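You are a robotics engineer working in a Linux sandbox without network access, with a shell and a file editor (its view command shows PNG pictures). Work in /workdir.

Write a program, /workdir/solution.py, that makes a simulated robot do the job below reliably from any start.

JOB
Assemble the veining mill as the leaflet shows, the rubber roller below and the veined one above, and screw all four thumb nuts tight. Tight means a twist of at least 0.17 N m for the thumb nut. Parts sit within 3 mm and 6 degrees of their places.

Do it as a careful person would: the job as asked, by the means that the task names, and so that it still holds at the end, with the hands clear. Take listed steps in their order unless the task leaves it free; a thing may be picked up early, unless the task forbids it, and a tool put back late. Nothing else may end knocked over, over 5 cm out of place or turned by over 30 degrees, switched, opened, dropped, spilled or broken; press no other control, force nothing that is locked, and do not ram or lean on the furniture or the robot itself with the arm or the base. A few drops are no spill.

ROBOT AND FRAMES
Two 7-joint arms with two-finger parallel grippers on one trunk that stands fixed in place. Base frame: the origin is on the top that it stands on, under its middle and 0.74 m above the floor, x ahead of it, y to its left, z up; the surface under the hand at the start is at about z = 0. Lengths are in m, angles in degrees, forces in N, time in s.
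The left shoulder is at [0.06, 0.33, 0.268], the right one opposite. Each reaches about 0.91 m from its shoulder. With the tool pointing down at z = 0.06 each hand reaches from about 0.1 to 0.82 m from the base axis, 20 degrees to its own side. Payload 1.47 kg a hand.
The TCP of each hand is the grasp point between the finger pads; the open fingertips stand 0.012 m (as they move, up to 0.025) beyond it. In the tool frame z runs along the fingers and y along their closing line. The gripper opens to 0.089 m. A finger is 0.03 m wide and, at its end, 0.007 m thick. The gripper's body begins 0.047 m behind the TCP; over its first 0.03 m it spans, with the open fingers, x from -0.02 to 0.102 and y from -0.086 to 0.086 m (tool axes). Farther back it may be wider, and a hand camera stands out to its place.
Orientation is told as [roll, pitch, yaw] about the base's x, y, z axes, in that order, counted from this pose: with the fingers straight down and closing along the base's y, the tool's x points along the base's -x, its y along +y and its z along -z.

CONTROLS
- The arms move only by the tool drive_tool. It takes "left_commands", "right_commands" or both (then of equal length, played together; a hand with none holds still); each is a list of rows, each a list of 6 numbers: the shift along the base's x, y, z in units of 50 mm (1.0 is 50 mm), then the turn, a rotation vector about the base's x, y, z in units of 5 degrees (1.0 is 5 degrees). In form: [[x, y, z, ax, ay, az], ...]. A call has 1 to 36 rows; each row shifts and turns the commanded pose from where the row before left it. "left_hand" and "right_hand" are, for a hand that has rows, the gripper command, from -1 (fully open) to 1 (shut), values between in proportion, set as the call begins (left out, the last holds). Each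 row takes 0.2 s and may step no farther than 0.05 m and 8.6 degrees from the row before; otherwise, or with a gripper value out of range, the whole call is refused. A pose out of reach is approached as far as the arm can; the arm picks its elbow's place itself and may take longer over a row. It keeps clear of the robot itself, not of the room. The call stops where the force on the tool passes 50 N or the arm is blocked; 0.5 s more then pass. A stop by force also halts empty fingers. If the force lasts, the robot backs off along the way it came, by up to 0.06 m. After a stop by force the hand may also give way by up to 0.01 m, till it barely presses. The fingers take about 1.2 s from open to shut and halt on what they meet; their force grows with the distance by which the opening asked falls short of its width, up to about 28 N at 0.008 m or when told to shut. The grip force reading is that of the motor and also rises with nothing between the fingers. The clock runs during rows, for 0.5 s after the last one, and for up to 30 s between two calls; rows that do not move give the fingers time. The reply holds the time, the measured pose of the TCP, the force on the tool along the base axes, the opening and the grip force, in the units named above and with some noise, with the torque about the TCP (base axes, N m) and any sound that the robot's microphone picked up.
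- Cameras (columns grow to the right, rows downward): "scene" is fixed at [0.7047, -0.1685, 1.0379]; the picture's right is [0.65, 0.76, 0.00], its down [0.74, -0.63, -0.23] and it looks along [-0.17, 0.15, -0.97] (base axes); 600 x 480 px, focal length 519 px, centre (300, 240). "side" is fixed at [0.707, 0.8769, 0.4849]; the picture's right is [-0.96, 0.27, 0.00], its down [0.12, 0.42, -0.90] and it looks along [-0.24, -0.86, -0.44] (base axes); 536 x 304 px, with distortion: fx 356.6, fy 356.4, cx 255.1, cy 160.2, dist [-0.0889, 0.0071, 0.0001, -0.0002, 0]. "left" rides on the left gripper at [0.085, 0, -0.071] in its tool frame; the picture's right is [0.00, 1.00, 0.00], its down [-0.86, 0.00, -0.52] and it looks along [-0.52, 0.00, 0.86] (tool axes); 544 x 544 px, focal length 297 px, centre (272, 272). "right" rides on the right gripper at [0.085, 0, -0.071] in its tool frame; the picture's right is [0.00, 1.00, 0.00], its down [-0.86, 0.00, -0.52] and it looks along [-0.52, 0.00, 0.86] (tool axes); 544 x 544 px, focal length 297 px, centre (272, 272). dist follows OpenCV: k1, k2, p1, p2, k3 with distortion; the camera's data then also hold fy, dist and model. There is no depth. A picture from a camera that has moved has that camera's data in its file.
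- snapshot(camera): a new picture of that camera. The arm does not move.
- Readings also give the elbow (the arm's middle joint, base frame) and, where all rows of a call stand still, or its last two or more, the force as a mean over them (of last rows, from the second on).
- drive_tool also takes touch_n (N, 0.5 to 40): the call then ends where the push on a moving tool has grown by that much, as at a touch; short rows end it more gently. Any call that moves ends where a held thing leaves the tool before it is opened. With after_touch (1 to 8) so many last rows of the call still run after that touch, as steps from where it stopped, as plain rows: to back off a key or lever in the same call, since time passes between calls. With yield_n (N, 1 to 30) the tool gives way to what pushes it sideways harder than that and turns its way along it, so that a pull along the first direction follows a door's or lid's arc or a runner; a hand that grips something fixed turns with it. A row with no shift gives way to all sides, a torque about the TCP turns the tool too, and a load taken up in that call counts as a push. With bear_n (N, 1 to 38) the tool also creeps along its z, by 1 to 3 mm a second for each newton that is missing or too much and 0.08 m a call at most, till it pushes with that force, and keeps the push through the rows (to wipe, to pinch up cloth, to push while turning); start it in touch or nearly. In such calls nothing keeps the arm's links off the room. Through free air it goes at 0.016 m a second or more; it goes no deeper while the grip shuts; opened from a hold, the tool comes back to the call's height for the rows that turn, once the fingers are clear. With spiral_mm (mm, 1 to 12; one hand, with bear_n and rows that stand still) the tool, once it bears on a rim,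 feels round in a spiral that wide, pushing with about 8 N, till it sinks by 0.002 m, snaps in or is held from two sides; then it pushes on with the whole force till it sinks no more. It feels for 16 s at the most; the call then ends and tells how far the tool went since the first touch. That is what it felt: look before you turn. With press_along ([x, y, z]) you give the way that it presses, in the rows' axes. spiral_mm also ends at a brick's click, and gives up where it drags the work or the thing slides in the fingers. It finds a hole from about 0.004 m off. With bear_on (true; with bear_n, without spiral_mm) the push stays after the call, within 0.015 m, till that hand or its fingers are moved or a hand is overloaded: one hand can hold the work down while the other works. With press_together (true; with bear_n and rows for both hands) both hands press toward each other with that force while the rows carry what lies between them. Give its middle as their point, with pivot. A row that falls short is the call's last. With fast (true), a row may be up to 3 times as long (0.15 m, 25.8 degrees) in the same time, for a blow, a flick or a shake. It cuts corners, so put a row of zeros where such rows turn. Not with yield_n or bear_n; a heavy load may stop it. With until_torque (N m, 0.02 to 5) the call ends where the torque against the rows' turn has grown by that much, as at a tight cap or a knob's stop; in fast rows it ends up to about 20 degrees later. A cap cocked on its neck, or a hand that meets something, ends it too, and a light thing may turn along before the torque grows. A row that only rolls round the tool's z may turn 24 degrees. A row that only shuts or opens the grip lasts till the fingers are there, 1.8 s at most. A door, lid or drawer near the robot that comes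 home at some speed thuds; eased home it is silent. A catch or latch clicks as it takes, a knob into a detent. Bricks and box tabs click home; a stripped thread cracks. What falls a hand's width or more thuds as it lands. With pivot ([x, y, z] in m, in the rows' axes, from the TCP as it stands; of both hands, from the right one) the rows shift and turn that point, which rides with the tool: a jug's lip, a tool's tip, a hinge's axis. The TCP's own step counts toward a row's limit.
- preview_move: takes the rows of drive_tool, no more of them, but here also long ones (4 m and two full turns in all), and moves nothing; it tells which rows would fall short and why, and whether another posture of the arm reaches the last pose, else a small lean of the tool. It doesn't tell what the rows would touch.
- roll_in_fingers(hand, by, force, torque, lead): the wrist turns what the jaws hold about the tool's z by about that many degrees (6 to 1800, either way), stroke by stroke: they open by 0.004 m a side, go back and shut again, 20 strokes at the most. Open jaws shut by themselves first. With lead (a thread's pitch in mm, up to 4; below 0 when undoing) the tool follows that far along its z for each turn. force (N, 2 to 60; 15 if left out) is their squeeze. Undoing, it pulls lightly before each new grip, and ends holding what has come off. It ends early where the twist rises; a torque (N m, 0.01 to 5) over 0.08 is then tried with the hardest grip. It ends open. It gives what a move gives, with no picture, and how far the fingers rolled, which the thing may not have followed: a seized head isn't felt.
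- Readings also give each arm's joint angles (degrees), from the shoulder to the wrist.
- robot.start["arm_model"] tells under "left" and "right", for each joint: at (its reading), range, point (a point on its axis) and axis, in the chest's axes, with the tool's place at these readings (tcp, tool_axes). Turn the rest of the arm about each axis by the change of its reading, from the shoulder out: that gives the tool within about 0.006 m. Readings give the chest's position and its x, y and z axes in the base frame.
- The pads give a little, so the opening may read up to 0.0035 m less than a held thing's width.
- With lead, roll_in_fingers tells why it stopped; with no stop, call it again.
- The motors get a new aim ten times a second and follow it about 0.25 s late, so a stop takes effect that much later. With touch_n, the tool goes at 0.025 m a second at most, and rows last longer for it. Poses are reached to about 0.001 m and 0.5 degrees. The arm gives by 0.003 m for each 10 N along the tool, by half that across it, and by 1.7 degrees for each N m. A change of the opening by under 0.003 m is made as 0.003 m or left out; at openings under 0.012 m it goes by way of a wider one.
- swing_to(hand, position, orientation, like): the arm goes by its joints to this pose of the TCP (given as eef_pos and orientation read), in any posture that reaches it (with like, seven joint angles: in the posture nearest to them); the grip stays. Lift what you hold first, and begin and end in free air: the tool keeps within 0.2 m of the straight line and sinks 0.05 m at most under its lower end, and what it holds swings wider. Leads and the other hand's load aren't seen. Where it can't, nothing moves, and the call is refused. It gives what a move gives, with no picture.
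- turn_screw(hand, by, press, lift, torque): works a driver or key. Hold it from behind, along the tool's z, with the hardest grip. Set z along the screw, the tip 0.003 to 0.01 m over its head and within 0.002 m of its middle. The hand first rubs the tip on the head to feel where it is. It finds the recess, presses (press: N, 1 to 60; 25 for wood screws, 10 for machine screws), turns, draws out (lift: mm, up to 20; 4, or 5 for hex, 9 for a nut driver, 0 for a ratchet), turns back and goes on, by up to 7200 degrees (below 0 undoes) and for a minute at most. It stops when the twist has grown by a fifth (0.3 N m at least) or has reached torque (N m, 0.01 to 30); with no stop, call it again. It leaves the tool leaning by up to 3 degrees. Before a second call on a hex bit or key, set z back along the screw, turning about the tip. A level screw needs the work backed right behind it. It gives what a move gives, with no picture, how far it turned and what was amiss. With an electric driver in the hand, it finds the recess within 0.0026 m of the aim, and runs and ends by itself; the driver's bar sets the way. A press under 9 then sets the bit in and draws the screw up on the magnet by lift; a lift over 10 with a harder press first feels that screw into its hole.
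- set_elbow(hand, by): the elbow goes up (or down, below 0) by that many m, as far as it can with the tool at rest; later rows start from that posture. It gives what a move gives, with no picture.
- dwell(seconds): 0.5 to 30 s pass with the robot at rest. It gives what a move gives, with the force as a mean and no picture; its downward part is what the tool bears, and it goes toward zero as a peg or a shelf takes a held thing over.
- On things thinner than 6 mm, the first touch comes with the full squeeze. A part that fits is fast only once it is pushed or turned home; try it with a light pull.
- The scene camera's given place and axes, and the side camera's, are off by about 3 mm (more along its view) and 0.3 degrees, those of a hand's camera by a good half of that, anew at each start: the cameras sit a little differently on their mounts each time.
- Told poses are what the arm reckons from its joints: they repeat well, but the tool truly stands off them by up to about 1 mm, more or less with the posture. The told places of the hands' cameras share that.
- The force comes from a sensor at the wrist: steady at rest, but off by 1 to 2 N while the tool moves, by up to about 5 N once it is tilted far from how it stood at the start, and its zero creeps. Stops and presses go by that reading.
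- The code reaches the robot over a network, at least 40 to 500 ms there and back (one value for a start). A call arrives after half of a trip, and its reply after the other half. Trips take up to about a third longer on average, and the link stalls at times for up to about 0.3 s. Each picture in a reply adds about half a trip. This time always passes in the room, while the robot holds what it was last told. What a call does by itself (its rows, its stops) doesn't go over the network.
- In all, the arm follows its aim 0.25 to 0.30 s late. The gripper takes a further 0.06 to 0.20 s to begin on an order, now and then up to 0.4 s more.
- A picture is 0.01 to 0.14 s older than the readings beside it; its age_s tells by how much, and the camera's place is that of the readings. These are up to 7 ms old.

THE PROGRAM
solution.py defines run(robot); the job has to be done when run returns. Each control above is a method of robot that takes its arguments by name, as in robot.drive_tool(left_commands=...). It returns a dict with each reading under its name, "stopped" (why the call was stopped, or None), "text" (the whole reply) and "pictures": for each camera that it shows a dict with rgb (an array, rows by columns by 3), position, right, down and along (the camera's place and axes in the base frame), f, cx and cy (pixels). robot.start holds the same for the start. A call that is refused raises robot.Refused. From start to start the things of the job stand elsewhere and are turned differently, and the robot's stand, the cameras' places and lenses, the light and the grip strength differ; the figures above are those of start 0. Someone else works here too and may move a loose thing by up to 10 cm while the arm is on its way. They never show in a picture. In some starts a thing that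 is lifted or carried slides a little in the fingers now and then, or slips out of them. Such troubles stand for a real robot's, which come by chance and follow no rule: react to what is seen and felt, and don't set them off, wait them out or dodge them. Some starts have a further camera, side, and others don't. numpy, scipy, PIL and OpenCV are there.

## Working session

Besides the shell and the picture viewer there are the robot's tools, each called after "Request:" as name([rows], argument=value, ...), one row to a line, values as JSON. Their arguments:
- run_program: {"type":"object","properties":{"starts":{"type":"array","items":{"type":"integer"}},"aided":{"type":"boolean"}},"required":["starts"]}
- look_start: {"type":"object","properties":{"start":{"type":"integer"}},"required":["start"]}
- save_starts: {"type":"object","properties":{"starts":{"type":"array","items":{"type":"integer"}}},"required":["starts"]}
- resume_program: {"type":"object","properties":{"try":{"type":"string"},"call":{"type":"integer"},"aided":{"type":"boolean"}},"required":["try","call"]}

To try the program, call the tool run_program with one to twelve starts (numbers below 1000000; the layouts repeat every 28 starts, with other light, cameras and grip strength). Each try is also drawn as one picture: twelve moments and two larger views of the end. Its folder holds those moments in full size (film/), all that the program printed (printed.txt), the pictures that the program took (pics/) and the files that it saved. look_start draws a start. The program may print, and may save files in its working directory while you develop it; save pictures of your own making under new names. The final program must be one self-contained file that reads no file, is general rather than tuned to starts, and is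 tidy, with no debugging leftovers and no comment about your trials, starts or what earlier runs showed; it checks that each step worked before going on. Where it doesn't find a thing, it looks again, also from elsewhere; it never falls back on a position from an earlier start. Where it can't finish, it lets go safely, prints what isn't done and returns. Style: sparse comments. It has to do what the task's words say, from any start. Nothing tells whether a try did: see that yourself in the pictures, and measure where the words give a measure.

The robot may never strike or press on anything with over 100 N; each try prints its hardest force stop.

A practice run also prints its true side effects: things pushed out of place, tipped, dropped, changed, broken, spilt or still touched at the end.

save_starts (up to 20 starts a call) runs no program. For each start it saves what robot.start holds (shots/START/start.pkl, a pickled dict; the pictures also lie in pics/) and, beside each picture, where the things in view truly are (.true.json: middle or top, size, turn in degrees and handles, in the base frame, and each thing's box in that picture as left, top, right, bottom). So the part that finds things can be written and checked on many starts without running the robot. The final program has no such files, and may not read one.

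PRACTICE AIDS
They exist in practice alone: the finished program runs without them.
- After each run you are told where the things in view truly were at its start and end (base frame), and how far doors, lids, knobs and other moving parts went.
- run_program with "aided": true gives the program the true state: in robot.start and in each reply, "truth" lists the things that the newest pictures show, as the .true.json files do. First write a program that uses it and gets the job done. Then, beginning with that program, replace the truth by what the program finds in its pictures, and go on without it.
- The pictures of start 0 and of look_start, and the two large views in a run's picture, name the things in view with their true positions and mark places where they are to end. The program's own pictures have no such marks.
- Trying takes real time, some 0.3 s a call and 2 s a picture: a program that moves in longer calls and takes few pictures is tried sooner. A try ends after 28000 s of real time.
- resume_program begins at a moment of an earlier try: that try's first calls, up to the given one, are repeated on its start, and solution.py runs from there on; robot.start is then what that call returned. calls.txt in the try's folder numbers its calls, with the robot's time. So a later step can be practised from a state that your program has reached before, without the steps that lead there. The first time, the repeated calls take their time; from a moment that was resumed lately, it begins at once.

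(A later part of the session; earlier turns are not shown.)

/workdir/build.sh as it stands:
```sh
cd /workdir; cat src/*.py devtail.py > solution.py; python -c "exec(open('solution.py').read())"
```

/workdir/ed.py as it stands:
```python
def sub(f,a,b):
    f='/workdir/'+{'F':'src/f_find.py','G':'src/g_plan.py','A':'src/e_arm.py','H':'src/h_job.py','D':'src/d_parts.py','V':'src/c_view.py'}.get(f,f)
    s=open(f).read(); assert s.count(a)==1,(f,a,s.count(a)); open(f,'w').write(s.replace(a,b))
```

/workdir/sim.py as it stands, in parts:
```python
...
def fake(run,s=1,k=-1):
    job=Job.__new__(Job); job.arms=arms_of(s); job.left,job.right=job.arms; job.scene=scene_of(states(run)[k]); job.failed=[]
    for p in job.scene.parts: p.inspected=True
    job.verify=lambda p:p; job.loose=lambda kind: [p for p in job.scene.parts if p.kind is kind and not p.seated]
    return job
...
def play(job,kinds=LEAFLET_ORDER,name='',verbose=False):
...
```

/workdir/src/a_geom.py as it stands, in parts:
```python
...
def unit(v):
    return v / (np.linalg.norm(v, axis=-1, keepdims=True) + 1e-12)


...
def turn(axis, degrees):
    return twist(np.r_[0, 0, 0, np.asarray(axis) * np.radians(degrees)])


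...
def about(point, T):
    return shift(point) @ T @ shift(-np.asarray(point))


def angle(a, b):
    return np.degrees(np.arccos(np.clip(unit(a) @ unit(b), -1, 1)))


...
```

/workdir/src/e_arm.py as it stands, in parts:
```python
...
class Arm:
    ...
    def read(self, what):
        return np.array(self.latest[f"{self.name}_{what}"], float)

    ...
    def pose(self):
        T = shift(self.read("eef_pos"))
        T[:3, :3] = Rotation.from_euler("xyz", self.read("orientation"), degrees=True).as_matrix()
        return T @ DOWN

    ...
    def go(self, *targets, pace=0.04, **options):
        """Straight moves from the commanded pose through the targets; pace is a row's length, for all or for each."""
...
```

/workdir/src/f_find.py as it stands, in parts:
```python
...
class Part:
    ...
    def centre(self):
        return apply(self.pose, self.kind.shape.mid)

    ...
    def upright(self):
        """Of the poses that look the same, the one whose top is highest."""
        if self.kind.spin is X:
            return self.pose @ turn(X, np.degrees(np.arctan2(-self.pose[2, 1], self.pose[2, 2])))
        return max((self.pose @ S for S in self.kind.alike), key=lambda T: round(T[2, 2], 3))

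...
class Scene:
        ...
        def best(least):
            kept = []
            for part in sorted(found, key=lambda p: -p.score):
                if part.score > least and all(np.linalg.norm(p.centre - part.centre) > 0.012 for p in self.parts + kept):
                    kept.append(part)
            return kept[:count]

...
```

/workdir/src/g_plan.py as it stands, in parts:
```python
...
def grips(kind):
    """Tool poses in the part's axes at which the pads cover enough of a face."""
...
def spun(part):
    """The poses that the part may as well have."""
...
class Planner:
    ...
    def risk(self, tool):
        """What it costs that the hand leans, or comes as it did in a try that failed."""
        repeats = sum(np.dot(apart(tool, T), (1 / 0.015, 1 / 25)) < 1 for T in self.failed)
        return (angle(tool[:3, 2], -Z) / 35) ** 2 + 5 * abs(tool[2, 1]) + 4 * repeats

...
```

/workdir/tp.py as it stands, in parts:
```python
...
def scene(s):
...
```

```bash
cd /workdir && cat src/a_geom.py src/b_shape.py src/c_view.py
```

```text
"""Assembles the veining mill: finds the parts with the hand cameras, fits them by touch and tightens the nuts."""
import collections
import functools
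import itertools

import cv2
import numpy as np
from scipy import ndimage
from scipy.spatial.transform import Rotation

MM = 0.001
X, Y, Z = np.eye(3)


# ---------------------------------------------------------------- poses (4 x 4 matrices)

def unit(v):
    return v / (np.linalg.norm(v, axis=-1, keepdims=True) + 1e-12)


def shift(*xyz):
    T = np.eye(4)
    T[:3, 3] = np.ravel(xyz)
    return T


def lift(T, height):
    return shift(0, 0, height) @ T


def turn(axis, degrees):
    return twist(np.r_[0, 0, 0, np.asarray(axis) * np.radians(degrees)])


def twist(v):
    T = shift(v[:3])
    T[:3, :3] = cv2.Rodrigues(np.asarray(v[3:], float))[0]
    return T


def untwist(T):
    return np.r_[T[:3, 3], Rotation.from_matrix(T[:3, :3]).as_rotvec()]


def inv(T):
    U = np.eye(4)
    U[:3, :3] = T[:3, :3].T
    U[:3, 3] = -T[:3, 3] @ T[:3, :3]
    return U


def apply(T, P):
    return P @ T[:3, :3].T + T[:3, 3]


def about(point, T):
    return shift(point) @ T @ shift(-np.asarray(point))


def angle(a, b):
    return np.degrees(np.arccos(np.clip(unit(a) @ unit(b), -1, 1)))


def align(a, b):
    """The smallest turn that takes direction a to direction b."""
    axis = np.cross(a, b)
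    if np.linalg.norm(axis) < 1e-9:
        axis = np.cross(a, X if abs(a[0]) < 0.9 else Y)
    return turn(unit(axis), angle(a, b))


def heading(v):
    return np.degrees(np.arctan2(v[1], v[0]))


def apart(A, B):
    """Distance and angle between two poses."""
    d = untwist(inv(A) @ B)
    return np.linalg.norm(d[:3]), np.degrees(np.linalg.norm(d[3:]))


def between(A, B, share):
    T = twist(np.r_[0, 0, 0, untwist(B @ inv(A))[3:] * share]) @ A
    T[:3, 3] = A[:3, 3] + share * (B[:3, 3] - A[:3, 3])
    return T


# ---------------------------------------------------------------- shapes (sizes in mm)

class Block:
    """A box, or with an axis the cylinder that fills it; a size is a range or a half width."""

    def __init__(self, x, y, z, axis=None, cut=False):
        self.lo, self.hi = np.array([(-s, s) if np.isscalar(s) else s for s in (x, y, z)], float).T * MM
        self.mid, self.half = (self.lo + self.hi) / 2, (self.hi - self.lo) / 2
        self.axis, self.cut = axis, cut
        if axis is not None:
            self.along, self.u, self.v = np.roll(np.eye(3), -axis, 0)
            self.radius, self.length = self.half @ self.u, self.half @ self.along

    def distance(self, P):
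        """How far the points lie outside; below zero inside."""
        d = np.abs(P - self.mid)
        if self.axis is None:
            out = np.moveaxis(d - self.half, -1, 0)
        else:
            out = np.array([d @ self.along - self.length, np.hypot(d @ self.u, d @ self.v) - self.radius])
        return np.sqrt((np.maximum(out, 0) ** 2).sum(0)) + np.minimum(out.max(0), 0)

    def skin(self, step):
        """Points all over the surface."""
        if self.axis is None:
            P = lattice(*(np.linspace(-h, h, int(np.ceil(2 * h / step)) + 1) for h in self.half))
            return self.mid + P[(np.abs(P) >= self.half - 1e-9).any(1)]
        ring = self.ring(max(8, round(2 * np.pi * self.radius / step)))
        rings = [(self.radius, s) for s in np.linspace(-self.length, self.length, int(np.ceil(2 * self.length / step)) + 1)]
        rings += [(r, s * self.length) for r in np.arange(self.radius - step, 0, -step) for s in (-1, 1)]
        return np.vstack([self.mid + r * ring + s * self.along for r, s in rings])

    def ring(self, n):
        a = (np.arange(n)[:, None] + 0.5) * 2 * np.pi / n
        return np.cos(a) * self.u + np.sin(a) * self.v

    def corners(self):
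        if self.axis is None:
            return self.mid + self.half * lattice((-1, 1), (-1, 1), (-1, 1))
        return np.vstack([self.mid + self.radius * self.ring(20) + s * self.length * self.along for s in (-1, 1)])

    def edges(self, step):
        """Points and tangents wherever this block may give the shape an edge."""
        if self.axis is None:
            for a, u, v in (np.roll(np.eye(3), k, 0) for k in range(3)):
                for i, j in itertools.product((-1, 1), repeat=2):
                    yield line(self.mid + self.half * (i * u + j * v), a, self.half @ a, step)
            return
        ring = self.ring(max(10, round(2 * np.pi * self.radius / step)))
        for s in (-1, 1):
            yield self.mid + self.radius * ring + s * self.length * self.along, np.cross(self.along, ring)
            if self.cut:
                yield line(self.mid + s * self.radius * self.u, self.along, self.length, step)


def lattice(*axes):
    return np.stack(np.meshgrid(*axes, indexing="ij"), -1).reshape(-1, len(axes))


def line(mid, along, half, step):
    n = max(1, round(2 * half / step))
    return mid + ((np.arange(n)[:, None] + 0.5) * 2 / n - 1) * half * along, np.tile(along, (n, 1))


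class Shape:
    def __init__(self, blocks, step=2.0, cell=0.5):
        self.blocks, self.step, self.cell = blocks, step * MM, cell * MM
        self.solids = [b for b in blocks if not b.cut]
        self.hull = np.vstack([b.corners() for b in self.solids])
        self.lo, self.hi = np.min([b.lo for b in self.solids], 0), np.max([b.hi for b in self.solids], 0)
        self.mid, self.reach = (self.lo + self.hi) / 2, np.linalg.norm(self.hi - self.lo) / 2
        self.grid = None
        skin = np.vstack([b.skin(max(2 * self.step, self.reach / 12)) for b in self.solids])
        self.skin = skin[self.holds(skin - 0.002 * (skin - self.mid))]
        P, T = (np.vstack(a) for a in zip(*(e for b in blocks for e in b.edges(self.step))))
        u = unit(np.cross(T, np.eye(3)[np.abs(T).argmin(1)]))
        a = (np.arange(16)[:, None, None] + 0.5) * np.pi / 8
        round_about = np.cos(a) * u + np.sin(a) * np.cross(T, u)
        free = ~self.holds(P + 0.2 * MM * round_about)
        count = free.sum(0)
        crease = (np.abs(count - 12) <= 1) | (np.abs(count - 4) <= 1)
        self.points, self.tangents, self.convex = P[crease], T[crease], count[crease] > 8
        self.outward = unit((round_about * free[..., None]).sum(0))[crease]

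    def holds(self, P):
        inside = np.zeros(P.shape[:-1], bool)
        for b in self.blocks:
            inside = inside & (b.distance(P) > 0) if b.cut else inside | (b.distance(P) <= 0)
        return inside

    def distance(self, P):
        return np.min([b.distance(P) for b in self.solids], 0)

    def hides(self, P, eye):
        """Whether the shape lies between these points and the eye."""
        if self.grid is None:
            axes = [np.arange(a - 0.5 * self.cell, b + 1.5 * self.cell, self.cell) for a, b in zip(self.lo, self.hi)]
            self.grid = self.holds(lattice(*axes)).reshape([len(a) for a in axes])
        way = unit(eye - P).astype(np.float32)
        steps = np.cumsum(np.minimum(1.2 ** np.arange(60), 0.07 * self.reach / self.cell)).astype(np.float32)
        steps = steps[steps < 2 * self.reach / self.cell]
        at = ((P - self.lo) / self.cell + 1).astype(np.float32)
        index = [np.clip((at[:, k, None] + way[:, k, None] * steps).astype(int), 0, n - 1)
                 for k, n in enumerate(self.grid.shape)]
        return self.grid[tuple(index)].any(1)

    def outline(self, eye):
        """The edges seen from the eye: points, tangents, outward normals and which of them are contours."""
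        sight = unit(eye - self.points)
        facing = (sight * self.outward).sum(1)
        aside = np.abs((sight * np.cross(self.tangents, self.outward)).sum(1))
        seen = np.where(self.convex, facing + aside > 0.02, facing - aside > 0.15)
        found = [(self.points[seen], self.tangents[seen], self.outward[seen], (facing < aside)[seen])]
        for b in self.solids:
            if b.axis is not None:
                d = (eye - b.mid) * (1 - b.along)
                c = min(1.0, b.radius / np.linalg.norm(d))
                for s in (-1, 1):
                    n = c * unit(d) + s * np.sqrt(1 - c * c) * np.cross(b.along, unit(d))
                    P, T = line(b.mid + b.radius * n, b.along, b.length, self.step)
                    found.append((P, T, np.tile(n, (len(P), 1)), np.ones(len(P), bool)))
        P, T, N, contour = (np.concatenate(a) for a in zip(*found))
        seen = ~self.hides(P + N * self.cell, eye)
        return P[seen], T[seen], N[seen], contour[seen]


# ---------------------------------------------------------------- pictures and edge fitting

class View:
    """A picture with its camera. mount is a one-item list: the hand camera's measured offset from its told place."""

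    def __init__(self, picture, mount, screens=()):
        self.rgb, self.f = np.ascontiguousarray(picture["rgb"]), picture["f"]
        self.centre = np.array([picture["cx"], picture["cy"]]) - 0.5
        if "dist" in picture:
            K = np.array([[self.f, 0, self.centre[0]], [0, picture.get("fy", self.f), self.centre[1]], [0, 0, 1]])
            self.rgb = cv2.undistort(self.rgb, K, np.array(picture["dist"], float), None, K * [[1], [self.f / K[1, 1]], [1]])
            self.centre[1] *= self.f / K[1, 1]
        self.told = shift(picture["position"])
        axes = np.array([picture[k] for k in ("right", "down", "along")]).T
        self.told[:3, :3] = Rotation.from_matrix(axes).as_matrix()
        self.mount, self.screens = mount, list(screens)
        self.size = np.array(self.rgb.shape[1::-1])
        logs = np.log(cv2.GaussianBlur(self.rgb.astype(np.float32), (0, 0), 0.6) + 25)
        self.tones = cv2.transform(logs, np.array([[0.3, 0.5, 0.2], [0.7, -0.7, 0], [0.35, 0.35, -0.7]], np.float32))

    @property
    def pose(self):
        return self.told @ self.mount[0]

    @property
    def eye(self):
        return self.pose[:3, 3]

    def project(self, P):
        C = apply(inv(self.pose), P)
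        return self.centre + self.f * C[..., :2] / np.maximum(C[..., 2:], 1e-3)

    def rays(self, uv):
        d = (np.asarray(uv) - self.centre) / self.f
        return np.concatenate([d, np.ones(d.shape[:-1] + (1,))], -1) @ self.pose[:3, :3].T

    def ground(self, uv, z):
        d = self.rays(uv)
        return self.eye + d * ((z - self.eye[2]) / np.minimum(d[..., 2:], -1e-3))

    def sees(self, P, screens=(), border=4):
        """Whether the points are in the picture and behind none of the screens, each a pose and a block."""
        uv = self.project(P)
        seen = ((uv > border) & (uv < self.size - 1 - border)).all(-1)
        screens = self.screens + list(screens)
        if not screens or not seen.any():
            return seen
        poses, mid, half = (np.array(a) for a in zip(*((T, b.mid, b.half) for T, b in screens)))
        eye, start = (np.einsum("k...i,kij->k...j", Q - poses[:, None, :3, 3], poses[:, :3, :3]) - mid[:, None]
                      for Q in (self.eye[None], P.mean(0, keepdims=True)))
        near = crosses(start, eye, half[:, None] + np.linalg.norm(P - P.mean(0), axis=1).max())[:, 0]
        for k in np.flatnonzero(near):
            seen &= ~crosses(apply(inv(poses[k]), P) - mid[k], eye[k], half[k])
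        return seen


def crosses(start, end, half):
    """Whether lines pass through a box about the origin."""
    way = end - start + 1e-12
    a, b = (-half - start) / way, (half - start) / way
    enter, leave = np.minimum(a, b).max(-1), np.maximum(a, b).min(-1)
    return (enter < leave) & (enter < 1) & (leave > 0.004)


def sample(image, uv):
    uv = uv.astype(np.float32)
    return cv2.remap(image, uv[..., 0], uv[..., 1], cv2.INTER_LINEAR, borderMode=cv2.BORDER_REPLICATE)


class Edges:
    """The brightness and colour steps that a view shows across the edges of a shape at a pose."""

    def __init__(self, view, shape, pose, reach, screens=()):
        P, T, N, contour = shape.outline(apply(inv(pose), view.eye))
        P, T, N = apply(pose, P), T @ pose[:3, :3].T, N @ pose[:3, :3].T
        plane = np.cross(T, unit(P - view.eye))
        keep = view.sees(P, screens) & (np.linalg.norm(plane, axis=1) > 0.25)
        self.count = keep.sum()
        if not self.count:
            return
        P, N, plane = P[keep], N[keep], plane[keep]
        self.weight = np.linalg.norm(plane, axis=1) * np.where(contour[keep], 1.0, 0.6)
        self.points, self.contour = P, contour[keep]
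        plane *= np.where((plane * N).sum(1, keepdims=True) < 0, -1, 1)
        camera = view.pose
        C, local = apply(inv(camera), P), plane @ camera[:3, :3]
        self.uv, self.normal = view.project(P), unit(local[:, :2])
        local *= (view.f / C[:, 2] / np.linalg.norm(local[:, :2], axis=1))[:, None]
        pull = local @ camera[:3, :3].T
        self.by_pose = np.hstack([pull, np.cross(P - apply(pose, shape.mid), pull)])
        self.by_mount = -np.hstack([local, np.cross(C, local)])
        offsets = np.arange(-2 * reach - 3, 2 * reach + 4) / 2
        uv = self.uv[:, None] + offsets[:, None] * self.normal[:, None]
        side = self.normal[:, None, ::-1] * (1, -1) * 1.2
        rows = [sample(view.tones, uv + s * side) for s in (-1, 0, 1)]
        mean = sum(rows) / 3
        step = np.linalg.norm(mean[:, 2:] - mean[:, :-2], axis=2)
        askew = np.linalg.norm(rows[2] - rows[0], axis=2)[:, 1:-1] / 2.4
        before, here, after = step[:, :-2], step[:, 1:-1], step[:, 2:]
        peak = (here > before) & (here >= after)
        self.offsets = offsets[2:-2] + 0.25 * np.where(peak, (after - before) / (2 * here - before - after + 1e-9), 0)
        clean = np.maximum(here - 1.2 * askew[:, 1:-1], 0)
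        self.strength = peak * clean ** 2 / (clean ** 2 + 0.035 ** 2) * (0.6 + 0.4 * clean / (clean + 0.1))

    def match(self, moved, sigma):
        """For edges that have moved by so many pixels: where the steps draw them, and how firmly."""
        w = self.strength * np.exp(-0.5 * ((self.offsets - moved[:, None]) / sigma) ** 2)
        total = w.sum(1)
        return (w * self.offsets).sum(1) / (total + 1e-9), total / (total + 0.25) * self.weight, w.max(1)


def fit(shape, pose, views, reaches=(6, 3, 2), slack=(0.02, 0.5), screens=(), axes=np.eye(3), mount_slack=None):
    """Moves the pose till the shape's edges lie on those in the views; returns it with a score from 0 to 1.

    slack says how far the pose may be off (m and rad, in all or along each of the axes).
    With mount_slack the camera's offset on the hand is measured as well.
    """
    slack = np.r_[slack[0] * np.ones(3), slack[1] * np.ones(3)]
    if mount_slack:
        slack = np.r_[slack, np.repeat(mount_slack, 3)]
    gone, doubt = np.zeros(len(slack)), np.diag(slack ** -2)
    for k in (slice(0, 3), slice(3, 6)):
        doubt[k, k] = axes @ doubt[k, k] @ axes.T
    for reach in reaches:
        sets = [e for e in (Edges(v, shape, pose, reach, screens) for v in views) if e.count]
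        if sum(e.count for e in sets) < 8:
            return pose, 0.0
        if mount_slack:
            gone[6:] = untwist(views[0].mount[0])
        slopes = [np.hstack([e.by_pose, e.by_mount])[:, :len(slack)] for e in sets]
        J, step = np.vstack(slopes), np.zeros(len(slack))
        for sigma in np.maximum(reach * np.array([0.6, 0.5, 0.4, 0.33, 0.3]), 0.6):
            aim, w, _ = (np.concatenate(a) for a in zip(*(e.match(s @ step, sigma) for e, s in zip(sets, slopes))))
            w = w / (2 * sigma) ** 2
            step = np.linalg.solve(J.T @ (J * w[:, None]) + doubt, J.T @ (w * aim) - doubt @ gone)
        gone += step
        pose = about(apply(pose, shape.mid), twist(step[:6])) @ pose
        if mount_slack:
            views[0].mount[0] = views[0].mount[0] @ twist(step[6:])
    return pose, support(sets, np.concatenate([e.match(s @ step, 0.9)[2] for e, s in zip(sets, slopes)]))


def support(sets, matches):
    """The mean of how well the edges match in all, and of how well they do in the worst direction."""
    weights, across = np.concatenate([e.weight for e in sets]), unit(np.vstack([e.by_pose[:, :3] for e in sets]))
    mean, spare = np.average(matches, weights=weights), 0.01 * weights.sum() * np.eye(3)
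    found, wanted = (across.T @ (across * w[:, None]) for w in (weights * matches, weights))
    return (mean + np.linalg.eigvals(np.linalg.solve(wanted + spare, found + mean * spare)).real.min()) / 2
```

```bash
cd /workdir && cat src/d_parts.py src/f_find.py; cat rec.py; cat ed.py; cat lg.sh
```

```text
# ---------------------------------------------------------------- the mill and its parts

def ramp(value, zero, one):
    return np.clip((value - zero) / (one - zero), 0, 1)


def paint(colour, tones):
    """How well tones, counted from those of the board's wood, fit a colour."""
    light, red, yellow = np.moveaxis(tones, -1, 0)
    green = ramp(red - 0.5 * yellow, -0.04, -0.08)
    if colour == "green":
        return green
    if colour == "blue":
        return ramp(yellow, -0.27, -0.36) * (1 - green)
    if colour == "red":
        return ramp(red, 0.2, 0.3)
    if colour == "brass":
        return np.maximum(ramp(yellow, 0.08, 0.16), ramp(yellow - red, 0.08, 0.14)) * ramp(red, 0.3, 0.2)
    low, high, warmest = GREYS[colour]
    grey = ramp(yellow, warmest + 0.04, warmest) * ramp(yellow, -0.36, -0.28) * (1 - green)
    return grey * ramp(light, low - 0.25, low) * ramp(light, high + 0.25, high)


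def pair(x, y, z, **how):
    """Two blocks mirrored in x."""
    return [Block(side, y, z, **how) for side in (x, (-x[1], -x[0]))]


def rod(radius, z, x=0, y=0, cut=False):
    return Block((x - radius, x + radius), (y - radius, y + radius), z, 2, cut)


def bearing(height, *grooves):
    return [Block(12, 13, (0, height)), *pair((8.5, 12), 18, (0, height)),
            *(Block(12, 6.4, (z - 6.4, z + 6.4), 0, cut=True) for z in grooves)]


def roller(end):
    return [Block(40, 20, 20, 0), Block(42.7, 11, 11, 0), Block((-72, end), 6, 6, 0)]


class Kind:
    """A sort of part, in the axes in which it sits in the mill.

    faces: where the jaws can take it, as (turn about z, width, half length, lowest z, highest z), the usual grip first.
    depth: how far the fingertips pass the top of that face. spin: the axis of a round part.
    entry, fall: how far above its seat it meets its guides, and may be let go. flips: half turns that leave it as it was.
    sway: the tilt from which it rights itself on a flat top.
    """

    def __init__(self, name, colour, blocks, seats, faces, depth, entry, fall=0, spin=None, flips="z", sway=12):
        self.name, self.colour, self.spin, self.sway = name, colour, spin, sway
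        self.seats = [shift(np.array(seat) * MM) for seat in seats]
        self.faces = [(degrees, *np.array(sizes) * MM) for degrees, *sizes in faces]
        self.depth, self.entry, self.fall = depth * MM, entry * MM, fall * MM
        large = max(b.half.max() for b in blocks) > 0.025
        self.shape = Shape(blocks, 2.0 if large else 1.5, 0.8 if large else 0.5)
        self.rough = Shape(blocks, 4.0 if large else 3.0, 1.0)
        self.alike = [np.eye(4)] + [about(self.shape.mid, turn({"x": X, "y": Y, "z": Z}[a], 180)) for a in flips]


GREYS = {"black": (-3, -0.45, -0.08), "rubber": (-0.9, -0.05, -0.08), "steel": (-0.5, 1, -0.065), "white": (-0.2, 1, -0.08)}
BOARD_HEIGHT = 0.009
POST, STUD, SOCKET = 58, 26, 44
STUDS = [(x, y) for x in (-POST, POST) for y in (-STUD, STUD)]


def on_both_posts(z):
    return [(-POST, 0, z), (POST, 0, z)]


FEED = Kind("feed plate", "white", [Block(12, 4.2, (0, 44)), Block(28.7, 19.9, (44, 47)), *pair((26.2, 28.7), 19.9, (47, 53))],
            [(0, -SOCKET, 13.5), (0, SOCKET, 13.5)], [(90, 58, 20, 44, 53), (0, 40, 29, 44, 47), (90, 24, 5, 0, 44), (0, 10, 12, 0, 44)],
            depth=16, entry=16, sway=0)
BOTTOM = Kind("bottom bearing", "white", bearing(26, 26), on_both_posts(13.5),
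              [(90, 24, 18, 0, 26), (0, 36, 12, 0, 26)], depth=10, entry=97, fall=45)
RUBBER = Kind("rubber roller", "rubber", roller(72), [(0, 0, 39.5)], [(0, 40, 40, -1, 1)], depth=5, entry=77, fall=35, spin=X)
MIDDLE = Kind("middle bearing", "blue", bearing(42, 0, 42), on_both_posts(39.5),
              [(90, 24, 18, 0, 42), (0, 36, 12, 0, 42)], depth=13, entry=71, fall=15, flips="xyz")
VEINED = Kind("veined roller", "brass", roller(81) + [Block((81, 95), 29, 29, 0)], [(0, 0, 81.5)], [(0, 40, 40, -1, 1)],
              depth=9, entry=35, fall=5, spin=X, flips="")
TOP = Kind("top bearing", "black", bearing(16, 0) + [rod(2.8, (16, 22))], on_both_posts(81.5),
           [(90, 24, 18, 0, 16), (0, 36, 12, 0, 16)], depth=8, entry=29, fall=22)
PAD = Kind("spring pad", "red", [rod(8.55, (0, 11)), rod(3.3, (0, 11), cut=True)], on_both_posts(97.5),
           [(90, 17.5, 1, 0, 11)], depth=7, entry=8, fall=4, spin=Z, flips="xyz", sway=36)
BAR = Kind("yoke bar", "steel", [Block(9, 36, (0, 9)), *(rod(3.4, (0, 9), y=y, cut=True) for y in (-STUD, STUD))],
           on_both_posts(110), [(90, 18, 36, 0, 9), (0, 72, 9, 0, 9)], depth=6.5, entry=21, fall=4, flips="xyz", sway=36)
NUT = Kind("thumb nut", "brass", [rod(7, (0, 4)), rod(11.9, (4, 15)), rod(3, (0, 15), cut=True)],
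           [(x, y, 119) for x, y in STUDS], [(90, 24, 1, 4, 15)], depth=10, entry=12, spin=Z, sway=24)
LEAFLET_ORDER = [FEED, BOTTOM, RUBBER, MIDDLE, VEINED, TOP, PAD, BAR, NUT]

FRAME = Shape([Block(84.5, 65.5, (0, 13)), *(rod(2.9, (110, 131), x, y) for x, y in STUDS)] + [
    b for s in (np.array([1, 1]), np.array([-1, -1])) for b in (
        Block(15.3, sorted(s * (35.7, 52.3)), (13, 29)), Block(12.3, sorted(s * (38.7, 49.3)), (13, 29), cut=True),
        *pair((50, 66), sorted(s * (13.4, 34.8)), (13, 107)), *pair((52, 64), sorted(s * (15.4, 34.8)), (107, 110)))], 3, 1.0)
BOARD = Block(409, (-210, 138), (-9, 0))
STANDS = pair((36, 74), (-162, -138), (0, 14)) + [
    Block((x - 5, x + 5), (y - 14, y + 14), (0, z)) for x in (-323, -207) for y, z in ((10, 36), (-110, 26))]
LEAFLET, LEAFLET_POSE = Block(212, (0, 150), (-10, 298)), shift(0, 0.142, 0) @ turn(X, -30)


# ---------------------------------------------------------------- finding things

class Part:
    def __init__(self, kind, pose, score=1.0):
        self.kind, self.pose, self.score = kind, pose, score
        self.seated = self.inspected = False

    @property
    def centre(self):
        return apply(self.pose, self.kind.shape.mid)

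    @property
    def upright(self):
        """Of the poses that look the same, the one whose top is highest."""
        if self.kind.spin is X:
            return self.pose @ turn(X, np.degrees(np.arctan2(-self.pose[2, 1], self.pose[2, 2])))
        return max((self.pose @ S for S in self.kind.alike), key=lambda T: round(T[2, 2], 3))

    @property
    def tilt(self):
        return angle(self.upright[:3, 2], Z)

    def solids(self):
        return [(self.pose, b) for b in self.kind.shape.solids]


def outline_mask(view, solids, grow):
    """The pixels that these blocks cover."""
    mask, camera = np.zeros(view.size[::-1], np.uint8), inv(view.pose)
    for T, block in solids:
        P = apply(T, block.skin(0.05) if block.half.max() > 0.1 else block.corners())
        P = P[apply(camera, P)[:, 2] > 0.01]
        if len(P) > 2:
            cv2.fillConvexPoly(mask, cv2.convexHull(np.round(view.project(P)).astype(np.int32)), 1)
    return cv2.dilate(mask, np.ones((2 * grow + 1,) * 2, np.uint8)) > 0


def peaks(heat, size, least):
    """The cells that are highest within this many cells, best first."""
    cells = np.argwhere((heat == ndimage.maximum_filter(heat, 2 * size + 1)) & (heat > least))
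    return cells[np.argsort(-heat[tuple(cells.T)])]


def clearest(views, point, count):
    """The views that show a place best, from different sides."""
    left = [v for v in views if v.sees(point[None], border=15)[0]]
    chosen = []
    while left and len(chosen) < count:
        chosen.append(min(left, key=lambda v: np.linalg.norm(v.eye - point) + sum(
            0.1 * ramp(angle(v.eye - point, c.eye - point), 35, 0) for c in chosen)))
        left.remove(chosen[-1])
    return chosen


def find_mill(views):
    """The frame's pose, with y toward the robot and the leaflet; None if it is in no view."""
    grid = lattice(np.arange(0.15, 0.8, 0.004), np.arange(-0.5, 0.5, 0.004), [BOARD_HEIGHT + 0.013])
    tries = []
    for view in views:
        seen = view.sees(grid)
        if seen.sum() < 1000:
            continue
        tones = sample(view.tones, view.project(grid).reshape(-1, 250, 2))
        heat = paint("green", tones - np.median(tones.reshape(-1, 3)[seen], 0)) * seen.reshape(-1, 250)
        heat = ndimage.uniform_filter(heat, 37)
        for i, j in peaks(heat, 30, 0.3)[:2]:
            for yaw, aside in itertools.product(range(0, 180, 10), (-0.012, 0, 0.012)):
                pose = shift(*grid[i * 250 + j, :2], BOARD_HEIGHT) @ turn(Z, yaw) @ shift(aside, 0, 0)
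                tries.append(fit(FRAME, pose, [view], (9, 5, 2), LEVEL))
    pose, score = max(tries, key=lambda t: t[1], default=(None, 0))
    if score < 0.3:
        return None
    return pose if pose[:3, 1] @ pose[:3, 3] < 0 else pose @ turn(Z, 180)


CELL = 0.0025
PLAN_X, PLAN_Y = np.arange(-0.55, 0.55, CELL), np.arange(-0.245, 0.28, CELL)
LEVEL = ((0.02, 0.02, 1e-5), (1e-5, 1e-5, 0.3))


class Scene:
    """The mill with its board, and the parts as they were last seen."""

    def __init__(self, mill):
        self.mill, self.parts, self.wood = mill, [], None

    def furniture(self):
        return [(self.mill, b) for b in FRAME.solids + STANDS] + [(self.mill @ LEAFLET_POSE, LEAFLET)]

    def solids(self, but=None):
        return self.furniture() + [s for p in self.parts if p is not but for s in p.solids()]

    def inland(self, P):
        """How far points lie within the board's edge."""
        return (BOARD.half - np.abs(apply(inv(self.mill), P) - BOARD.mid))[..., :2].min(-1)

    def study(self, view):
        """Adds the tone of the wood to a view, and where it shows more than bare table or glare."""
        if hasattr(view, "wood"):
            return
        ground = view.ground(lattice(*(np.arange(n) for n in view.size[::-1]))[:, ::-1], BOARD_HEIGHT)
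        ground = ground.reshape(*view.size[::-1], 3)
        inland = self.inland(ground)
        view.covered = outline_mask(view, self.furniture() + view.screens, 2)
        wood = view.tones[(inland > 0.005) & ~view.covered]
        if len(wood) > 8000 or self.wood is None:
            self.wood = np.median(wood[::7], 0) if len(wood) > 100 else np.median(view.tones, (0, 1))
        view.wood = self.wood
        light = sample(cv2.blur(view.tones[..., 0], (3, 3)), view.project(self.plan(0)))
        relief = np.min([np.abs(light - np.array([ndimage.median_filter(row, 65) for row in light])),
                         np.abs(light - np.array([ndimage.median_filter(row, 65) for row in light.T]).T)], 0)
        cells = (apply(inv(self.mill), ground)[..., 1::-1] - (PLAN_Y[0], PLAN_X[0])) / CELL
        contrast = np.linalg.norm(cv2.morphologyEx(view.tones, cv2.MORPH_GRADIENT, np.ones((3, 3))), axis=2)
        near_edge = ramp(cv2.dilate(cv2.blur(contrast, (3, 3)) * (inland > 0.006), np.ones((21, 21))), 0.05, 0.12)
        view.unusual = np.where(inland > 0.002, 0.3 + 0.7 * near_edge, ramp(sample(relief, cells), 0.03, 0.1)).astype(np.float32)

    def plan(self, height):
        """A grid over the board and the table round it."""
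        return apply(self.mill, lattice(PLAN_X, PLAN_Y, [height])).reshape(len(PLAN_X), -1, 3)

    def candidates(self, kind, views):
        """Places where the views show the kind's colour and nothing known accounts for it."""
        grid = self.plan(0.7 * (0.03 if kind.spin is X else kind.shape.hi[2]))
        total, weights = np.zeros((2, *grid.shape[:2]))
        for view in views:
            self.study(view)
            free = ~(view.covered | outline_mask(view, [s for p in self.parts for s in p.solids()], 2))
            free[:3], free[-3:], free[:, :3], free[:, -3:] = False, False, False, False
            uv, sight = view.project(grid), view.eye - grid
            weight = sample(free.astype(np.float32), uv) * sight[..., 2] ** 2 / (sight ** 2).sum(-1) ** 2
            match = paint(kind.colour, sample(view.tones, uv) - view.wood)
            total += weight * match * (sample(view.unusual, uv) if kind.colour in GREYS else 1)
            weights += weight
        half = (kind.shape.solids[0].half if kind.spin is X else (kind.shape.hi - kind.shape.lo) / 2)[:2] / CELL
        share, heat = (total / (weights + 1)).astype(np.float32), 0
        for yaw in range(0, 180, 15):
            out = (np.abs(lattice(*[np.arange(-24, 25)] * 2) @ turn(Z, yaw)[:2, :2]) - half).max(1).reshape(49, 49)
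            inner, rim = ramp(out, 0.5, -0.5), (out > 2) & (out < 5)
            heat = np.maximum(heat, cv2.filter2D(share, -1, inner / inner.sum() - 0.5 * rim / rim.sum()))
        return [grid[i, j] for i, j in peaks(ndimage.gaussian_filter(heat, 1), int(half.mean()), 0.1)]

    def rate(self, kind, pose, views, edges):
        """Lowers the edges' score where the part's own colour is missing."""
        shares = []
        for view in views:
            P = apply(pose, 0.9 * kind.rough.skin + 0.1 * kind.rough.mid)
            if kind.spin is X:
                P = P[np.abs(kind.rough.skin[:, 0]) < 0.04]
            P = P[view.sees(P, self.screens(pose, kind))]
            if len(P):
                shares.append(paint(kind.colour, sample(view.tones, view.project(P)[None])[0] - view.wood))
        share = np.concatenate(shares).mean() if shares else 0
        return edges - 0.4 * ramp(share, 0.75, 0.1)

    def screens(self, pose, kind):
        centre = apply(pose, kind.shape.mid)
        others = [p for p in self.parts if p.kind is not kind or np.linalg.norm(p.centre - centre) > 0.012]
        return [s for p in others for s in p.solids()] + self.furniture()

    def overlap(self, part):
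        """How deep a part would reach into the board or into the known parts."""
        P, solids = apply(part.pose, part.kind.rough.skin), [s for p in self.parts for s in p.solids()] + [(self.mill, BOARD)]
        return -min(block.distance(apply(inv(T), P)).min() for T, block in solids)

    def on_frame(self, part):
        return (np.abs(apply(inv(self.mill), part.centre)) < FRAME.hi)[:2].all()

    def rest(self, kind, R, place):
        """The part in this orientation, let down at this place."""
        pose = shift(*place[:2], 0) @ R @ shift(-kind.shape.mid * (kind.spin is not X))
        P = apply(pose, kind.shape.hull)
        return shift(0, 0, (np.where(self.inland(P) > 0.002, BOARD_HEIGHT, 0) - P[:, 2]).max()) @ pose

    def settle(self, kind, pose, views, reaches=(4, 2, 2), slack=(0.01, 0.3), axes=np.eye(3)):
        for view in views:
            self.study(view)
        pose, edges = fit(kind.shape, pose, views, reaches, slack, self.screens(pose, kind), axes)
        return Part(kind, pose, self.rate(kind, pose, views, edges))

    def search(self, kind, place, views, thorough):
        """The best fit of a part near this place: upright, or if thorough also leaning, lying or further off."""
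        views = clearest(views, place, 4)
        if not views:
            return Part(kind, shift(place), 0.0)
        reach = int(np.clip(views[0].f * 0.2 * kind.shape.reach / np.linalg.norm(views[0].eye - place), 4, 9))
        screens = self.screens(shift(place), kind)
        seeds = [self.rest(kind, R, place) for R in orientations(kind, thorough)]
        if thorough:
            seeds += [self.rest(kind, R, place + 0.33 * kind.shape.reach * turn(Z, way)[:3, 0])
                      for R in orientations(kind, False) for way in range(0, 360, 60)]
        tries = [fit(kind.rough, pose, views[:3], (reach, reach // 2 + 1), ((0.01, 0.01, 0.003), 0.25), screens) for pose in seeds]
        tries.sort(key=lambda t: -t[1])
        size = kind.shape.hi - kind.shape.lo
        if size.max() > 2 * np.median(size):
            slides = [shift(s * MM * np.eye(3)[size.argmax()]) for s in (-24, -16, -8, 8, 16, 24)]
            slides += [about(kind.shape.mid, turn(Z, a)) for a in (-8, 8)]
            tries += [fit(kind.rough, pose @ S, views[:3], (reach, 3), (0.01, 0.25), screens) for pose, _ in tries[:4] for S in slides]
            tries.sort(key=lambda t: -t[1])
        parts = [self.settle(kind, pose, views) for pose, _ in tries[:6]]
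        best, body = max(parts, key=lambda p: p.score), max(kind.shape.solids, key=lambda b: b.half.prod())
        parts.append(self.settle(kind, best.pose @ about(body.mid, turn(Y, 180)), views))
        for part in parts:
            part.score -= 0.3 * ramp(self.overlap(part), 0.002, 0.005) + 0.02 * (part.tilt > 120)
        return max(parts, key=lambda p: p.score)

    def level(self, part):
        """Sets a part that stands clear of the board's edge exactly upright; says whether it does."""
        inland = self.inland(part.centre)
        if part.kind.spin is X or part.tilt > 12 or -part.kind.shape.reach < inland < 0.008 and part.tilt > 3:
            return False
        R = align(part.upright[:3, 2], Z) @ part.upright
        R[:3, 3] = 0
        pose = self.rest(part.kind, R, part.centre)
        if abs(apply(pose, part.kind.shape.mid)[2] - part.centre[2]) > 0.004:
            return False
        part.pose = pose
        return True

    def find(self, kind, views, count):
        """Adds up to this many parts of a kind that the views show."""
        def best(least):
            kept = []
            for part in sorted(found, key=lambda p: -p.score):
                if part.score > least and all(np.linalg.norm(p.centre - part.centre) > 0.012 for p in self.parts + kept):
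                    kept.append(part)
            return kept[:count]

        places, found = self.candidates(kind, views)[:count + 8] if count else [], []
        for place in places:
            if len(found) <= count + 1 or len(best(GOOD)) < count:
                found.append(self.search(kind, place, views, False))
        for k, (place, part) in enumerate(zip(places[:count + 4], found)):
            if part.score < GOOD and len(best(GOOD)) < count or part.score > FAIR and self.inland(place) < kind.shape.reach / 2:
                found[k] = max(part, self.search(kind, place, views, True), key=lambda p: p.score)
        added = best(FAIR)
        self.parts += added
        return added


GOOD, FAIR = 0.4, 0.25


@functools.cache
def orientations(kind, toppled):
    """Ways for a part to stand, or to lean and lie, without those that look the same."""
    ups = [Z]
    if toppled:
        ups = [u for u in lattice((-1, 0, 1), (-1, 0, 1), (-1, 0, 1)) if u.any()]
        ups += [(np.cos(a) * 0.42, np.sin(a) * 0.42, 1) for a in np.arange(8) * np.pi / 4]
    kept, marks = [], np.zeros((0, 3, 3))
    for up, yaw in itertools.product(ups, range(0, 360, 18 if kind.spin is not X else 9)):
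        R = turn(Z, yaw) @ align(np.array(up, float), Z)
        if kind.spin is X and abs(R[2, 0]) > 0.1:
            continue
        axes = np.eye(3) if kind.spin is None else np.tile(kind.spin, (3, 1))
        forms = [axes @ (R @ S)[:3, :3].T for S in kind.alike]
        if not len(marks) or min(np.linalg.norm(marks - f, axis=2).max(1).min() for f in forms) > (0.1 if kind.spin is X else 0.28):
            kept.append(R)
            marks = np.concatenate([marks, forms[:1]])
    return kept
exec(open('/workdir/dev.py').read())
def pp(T): return np.r_[T[:3,3]*1e3,Rotation.from_matrix(T[:3,:3]).as_euler('xyz',degrees=True)].round(1).tolist()
def many(path):
    out=[]
    with open(path,'rb') as f:
        while True:
            try: out.append(pickle.load(f))
            except EOFError: return out
def states(run): return many(f'/workdir/runs/{run}/states.pkl')
def views(run,calls=None,mounts=None):
    out=[]
    for r in many(f'/workdir/runs/{run}/views.pkl'):
        if calls is not None and not calls(r['call']): continue
        p=dict(r['pic']); p['rgb']=cv2.imdecode(p['rgb'],1)
        v=View(p,mounts[r['hand']] if mounts else [r['mount']]); v.tool=r['tool']; v.screens=hand_screens(v.tool,r['width']); v.call=r['call']; v.hand=r['hand']; v.width=r['width']; out.append(v)
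    return out
KINDS={k.name:k for k in LEAFLET_ORDER}
def scene_of(st):
    sc=Scene(st['mill']); sc.wood=st['wood']
    for n,pose,score,seated,inspected in st['parts']:
        p=Part(KINDS[n],pose,score); p.seated,p.inspected=seated,inspected; sc.parts.append(p)
    return sc
def arms_of(s):
    class R: pass
    r=R(); r.start=pickle.load(open(f'/workdir/shots/{s}/start.pkl','rb')); l=dict(r.start)
    return [Arm(r,n,l) for n in('left','right')]
def sub(f,a,b):
    f='/workdir/'+{'F':'src/f_find.py','G':'src/g_plan.py','A':'src/e_arm.py','H':'src/h_job.py','D':'src/d_parts.py','V':'src/c_view.py'}.get(f,f)
    s=open(f).read(); assert s.count(a)==1,(f,a,s.count(a)); open(f,'w').write(s.replace(a,b))
# usage: lg.sh run [from] [to]
awk -v a=${2:-0} -v b=${3:-99999} '$1+0>=a && $1+0<=b' runs/$1/log.txt | grep -v -E " frame \[| found |^Trace|^  File|^    |^$" | sed -E 's/; the commanded pose is now the measured one//; s/\(the readings are from after the stop\)//; s/, /,/g; s/\.0([],])/\1/g; s/ +/ /g' | cut -c1-${W:-190}
```

```bash
cd /workdir && sh build.sh && cat > t.py <<'E'
exec(open("/workdir/sim.py").read().split("if __name__")[0])
job=fake('021_start67')
for p in job.scene.parts: print(p.kind.name,p.centre.round(3),round(p.tilt),p.upright[:3,1].round(2),p.upright[:3,2].round(2))
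play(job,name='67')
E
OMP_NUM_THREADS=1 python t.py; ls runs/021_start67 | head -30; ls shots/11/pics
```

```text
veined roller [ 0.381 -0.28   0.033] 5 [-0.83  0.56 -0.  ] [-0.04 -0.07  1.  ]
rubber roller [ 0.566 -0.267  0.029] 0 [-0.19  0.98 -0.  ] [0.01 0.   1.  ]
feed plate [ 0.55  -0.047  0.036] 0 [-1.   -0.01 -0.  ] [-0.  0.  1.]
feed plate [0.61  0.103 0.036] 0 [-0.8   0.59  0.  ] [-0. -0.  1.]
middle bearing [ 0.595 -0.144  0.03 ] 0 [-0.37  0.93 -0.  ] [0. 0. 1.]
middle bearing [0.394 0.243 0.03 ] 0 [-0.91 -0.42 -0.  ] [-0.  0.  1.]
spring pad [0.314 0.094 0.015] 0 [0. 1. 0.] [-0. -0.  1.]
spring pad [0.49  0.159 0.015] 0 [ 0.  1. -0.] [-0.  0.  1.]
top bearing [0.465 0.242 0.02 ] 0 [-0.94 -0.35 -0.  ] [-0.  0.  1.]
top bearing [0.439 0.36  0.02 ] 0 [0.13 0.99 0.  ] [-0. -0.  1.]
thumb nut [0.582 0.202 0.017] 0 [0. 1. 0.] [-0. -0.  1.]
thumb nut [0.525 0.299 0.017] 0 [-0.  1.  0.] [ 0. -0.  1.]
thumb nut [0.589 0.265 0.017] 0 [ 0.  1. -0.] [-0.  0.  1.]
thumb nut [0.407 0.182 0.017] 0 [0. 1. 0.] [ 0. -0.  1.]
bottom bearing [0.633 0.377 0.022] 0 [-0.77 -0.64 -0.  ] [-0.  0.  1.]
bottom bearing [0.34  0.167 0.022] 0 [-0.95  0.3  -0.  ] [-0. -0.  1.]
yoke bar [0.506 0.437 0.011] 29 [ 0.99  0.13 -0.06] [-0.01  0.49  0.87]
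yoke bar [0.284 0.408 0.012] 19 [-0.65  0.74 -0.19] [-0.32 -0.04  0.95]
67 yoke bar TROUBLE there is no room to take the yoke bar [(array([0.284, 0.408, 0.012]), 19)] 11s
calls.txt
film
film.png
log.txt
pics
printed.txt
solution.py
states.pkl
views.pkl
000_left.json
000_left.png
000_left.true.json
000_right.json
000_right.png
000_right.true.json
000_scene.json
000_scene.png
000_scene.true.json
000_side.json
000_side.png
000_side.true.json
```

```bash
cd /workdir && python - <<'E'
from ed import sub
sub('G','''class Planner:
''','''def righted(part, pose):
    """The pose as far toward level as the closing jaws will turn the part."""
    degrees = min(angle(pose[:3, 2], Z), 15)
    return about(part.centre, turn(unit(np.cross(pose[:3, 2], Z)), degrees)) @ pose


class Planner:
''')
sub('G','''        return self.best(lambda grip: abs(grip.lean) / 8 if abs(grip.lean) <= 20 else None, goal)''',
'''        return self.best(spun(self.part), lambda grip: abs(grip.lean) / 8 if abs(grip.lean) <= 20 else None, goal)''')
sub('G','''        return self.best(cost, goal)
''','''        poses = spun(self.part)
        plan = self.best(poses, cost, goal)
        if plan is None and 5 < self.part.tilt < 60:
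            plan = self.best([righted(self.part, T) for T in poses], cost, goal)
        return plan
''')
sub('G','''    def best(self, extra, goal):
        """The cheapest grip; extra prices a grip's use and goal finds its place to let go."""
        options = []
        for grip in grips(self.kind):
            poses = [T @ grip.pose for T in self.poses if T[2, :3] @ grip.pose[:3, 2] < -0.4]
            more = extra(grip) if poses else None
            if more is not None:
                options += [(grip.cost + more + self.risk(T), T, grip) for T in poses]
''','''    def best(self, poses, extra, goal):
        """The cheapest grip on the part in one of these poses; extra prices a grip's use and goal finds its place to let go."""
        options = []
        for grip in grips(self.kind):
            tools = [T @ grip.pose for T in poses if T[2, :3] @ grip.pose[:3, 2] < -0.4]
            more = extra(grip) if tools else None
            if more is not None:
                options += [(grip.cost + more + self.risk(T), T, grip) for T in tools]
''')
sub('G','''
    @functools.cached_property
    def poses(self):
        return spun(self.part)
''','')
E
sh build.sh; grep -n "\.poses" src/*.py *.py | grep -v solution; OMP_NUM_THREADS=1 python sim.py 021_start67 021_start57
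```

```text
67 yoke bar       t19 [0.28 0.41 0.01] 8.5s ASIDE l c4.2 lean 7->10 w72 open 88 tip [-0.3  0.   2.5] end tilt 0 at [0.43 0.34 0.03]
67 yoke bar       t0 [0.43 0.34 0.01] 0.1s  l c0.2 lean 0->0 w18 open 34 tip [0.  0.  2.5] end tilt 0 at [0.43 0.08 0.15]
57 bottom bearing t23 [0.28 0.27 0.02] 3.2s ASIDE l c5.5 lean 30->40 w24 open 40 tip [ 0.   2.3 15.7] end tilt 0 at [0.42 0.23 0.04]
57 bottom bearing t0 [0.4  0.22 0.02] 1.7s  l c8.7 lean 0->0 w24 open 40 tip [ 0.  0. 16.] end tilt 0 at [0.42 0.08 0.1 ]
57 middle bearing t20 [0.27 0.34 0.03] 23.0s ASIDE l c2.3 lean 10->30 w24 open 40 tip [ 0.   5.1 29.8] end tilt 0 at [0.42 0.25 0.06]
57 middle bearing t0 [0.4  0.26 0.03] 0.1s  l c0.1 lean 0->0 w24 open 40 tip [ 0.  0. 29.] end tilt 0 at [0.42 0.08 0.1 ]
57 yoke bar       t0 [0.52 0.05 0.01] 0.6s ASIDE l c2.4 lean 0->0 w72 open 88 tip [-4.  0.  1.] end tilt 0 at [0.53 0.18 0.03]
57 yoke bar       t0 [0.52 0.18 0.01] 0.0s  l c0.1 lean 0->0 w18 open 34 tip [0.  0.  2.5] end tilt 0 at [ 0.42 -0.04  0.15]
57 thumb nut      t90 [0.51 0.44 0.01] 0.3s ASIDE l c5.9 lean 30->36 w24 open 40 tip [0.  2.9 7.8] end tilt 24 at [0.51 0.35 0.04]
57 thumb nut      t0 [0.5  0.36 0.02] 0.3s  l c0.1 lean 0->0 w24 open 40 tip [0. 0. 5.] end tilt 0 at [0.45 0.08 0.16]
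57 thumb nut      t89 [0.45 0.44 0.01] 0.2s ASIDE l c5.8 lean 29->36 w24 open 40 tip [0.  2.9 7.8] end tilt 24 at [0.46 0.35 0.04]
57 thumb nut      t0 [0.46 0.36 0.02] 0.3s  l c0.1 lean 0->0 w24 open 40 tip [0. 0. 5.] end tilt 0 at [0.4  0.08 0.16]
```

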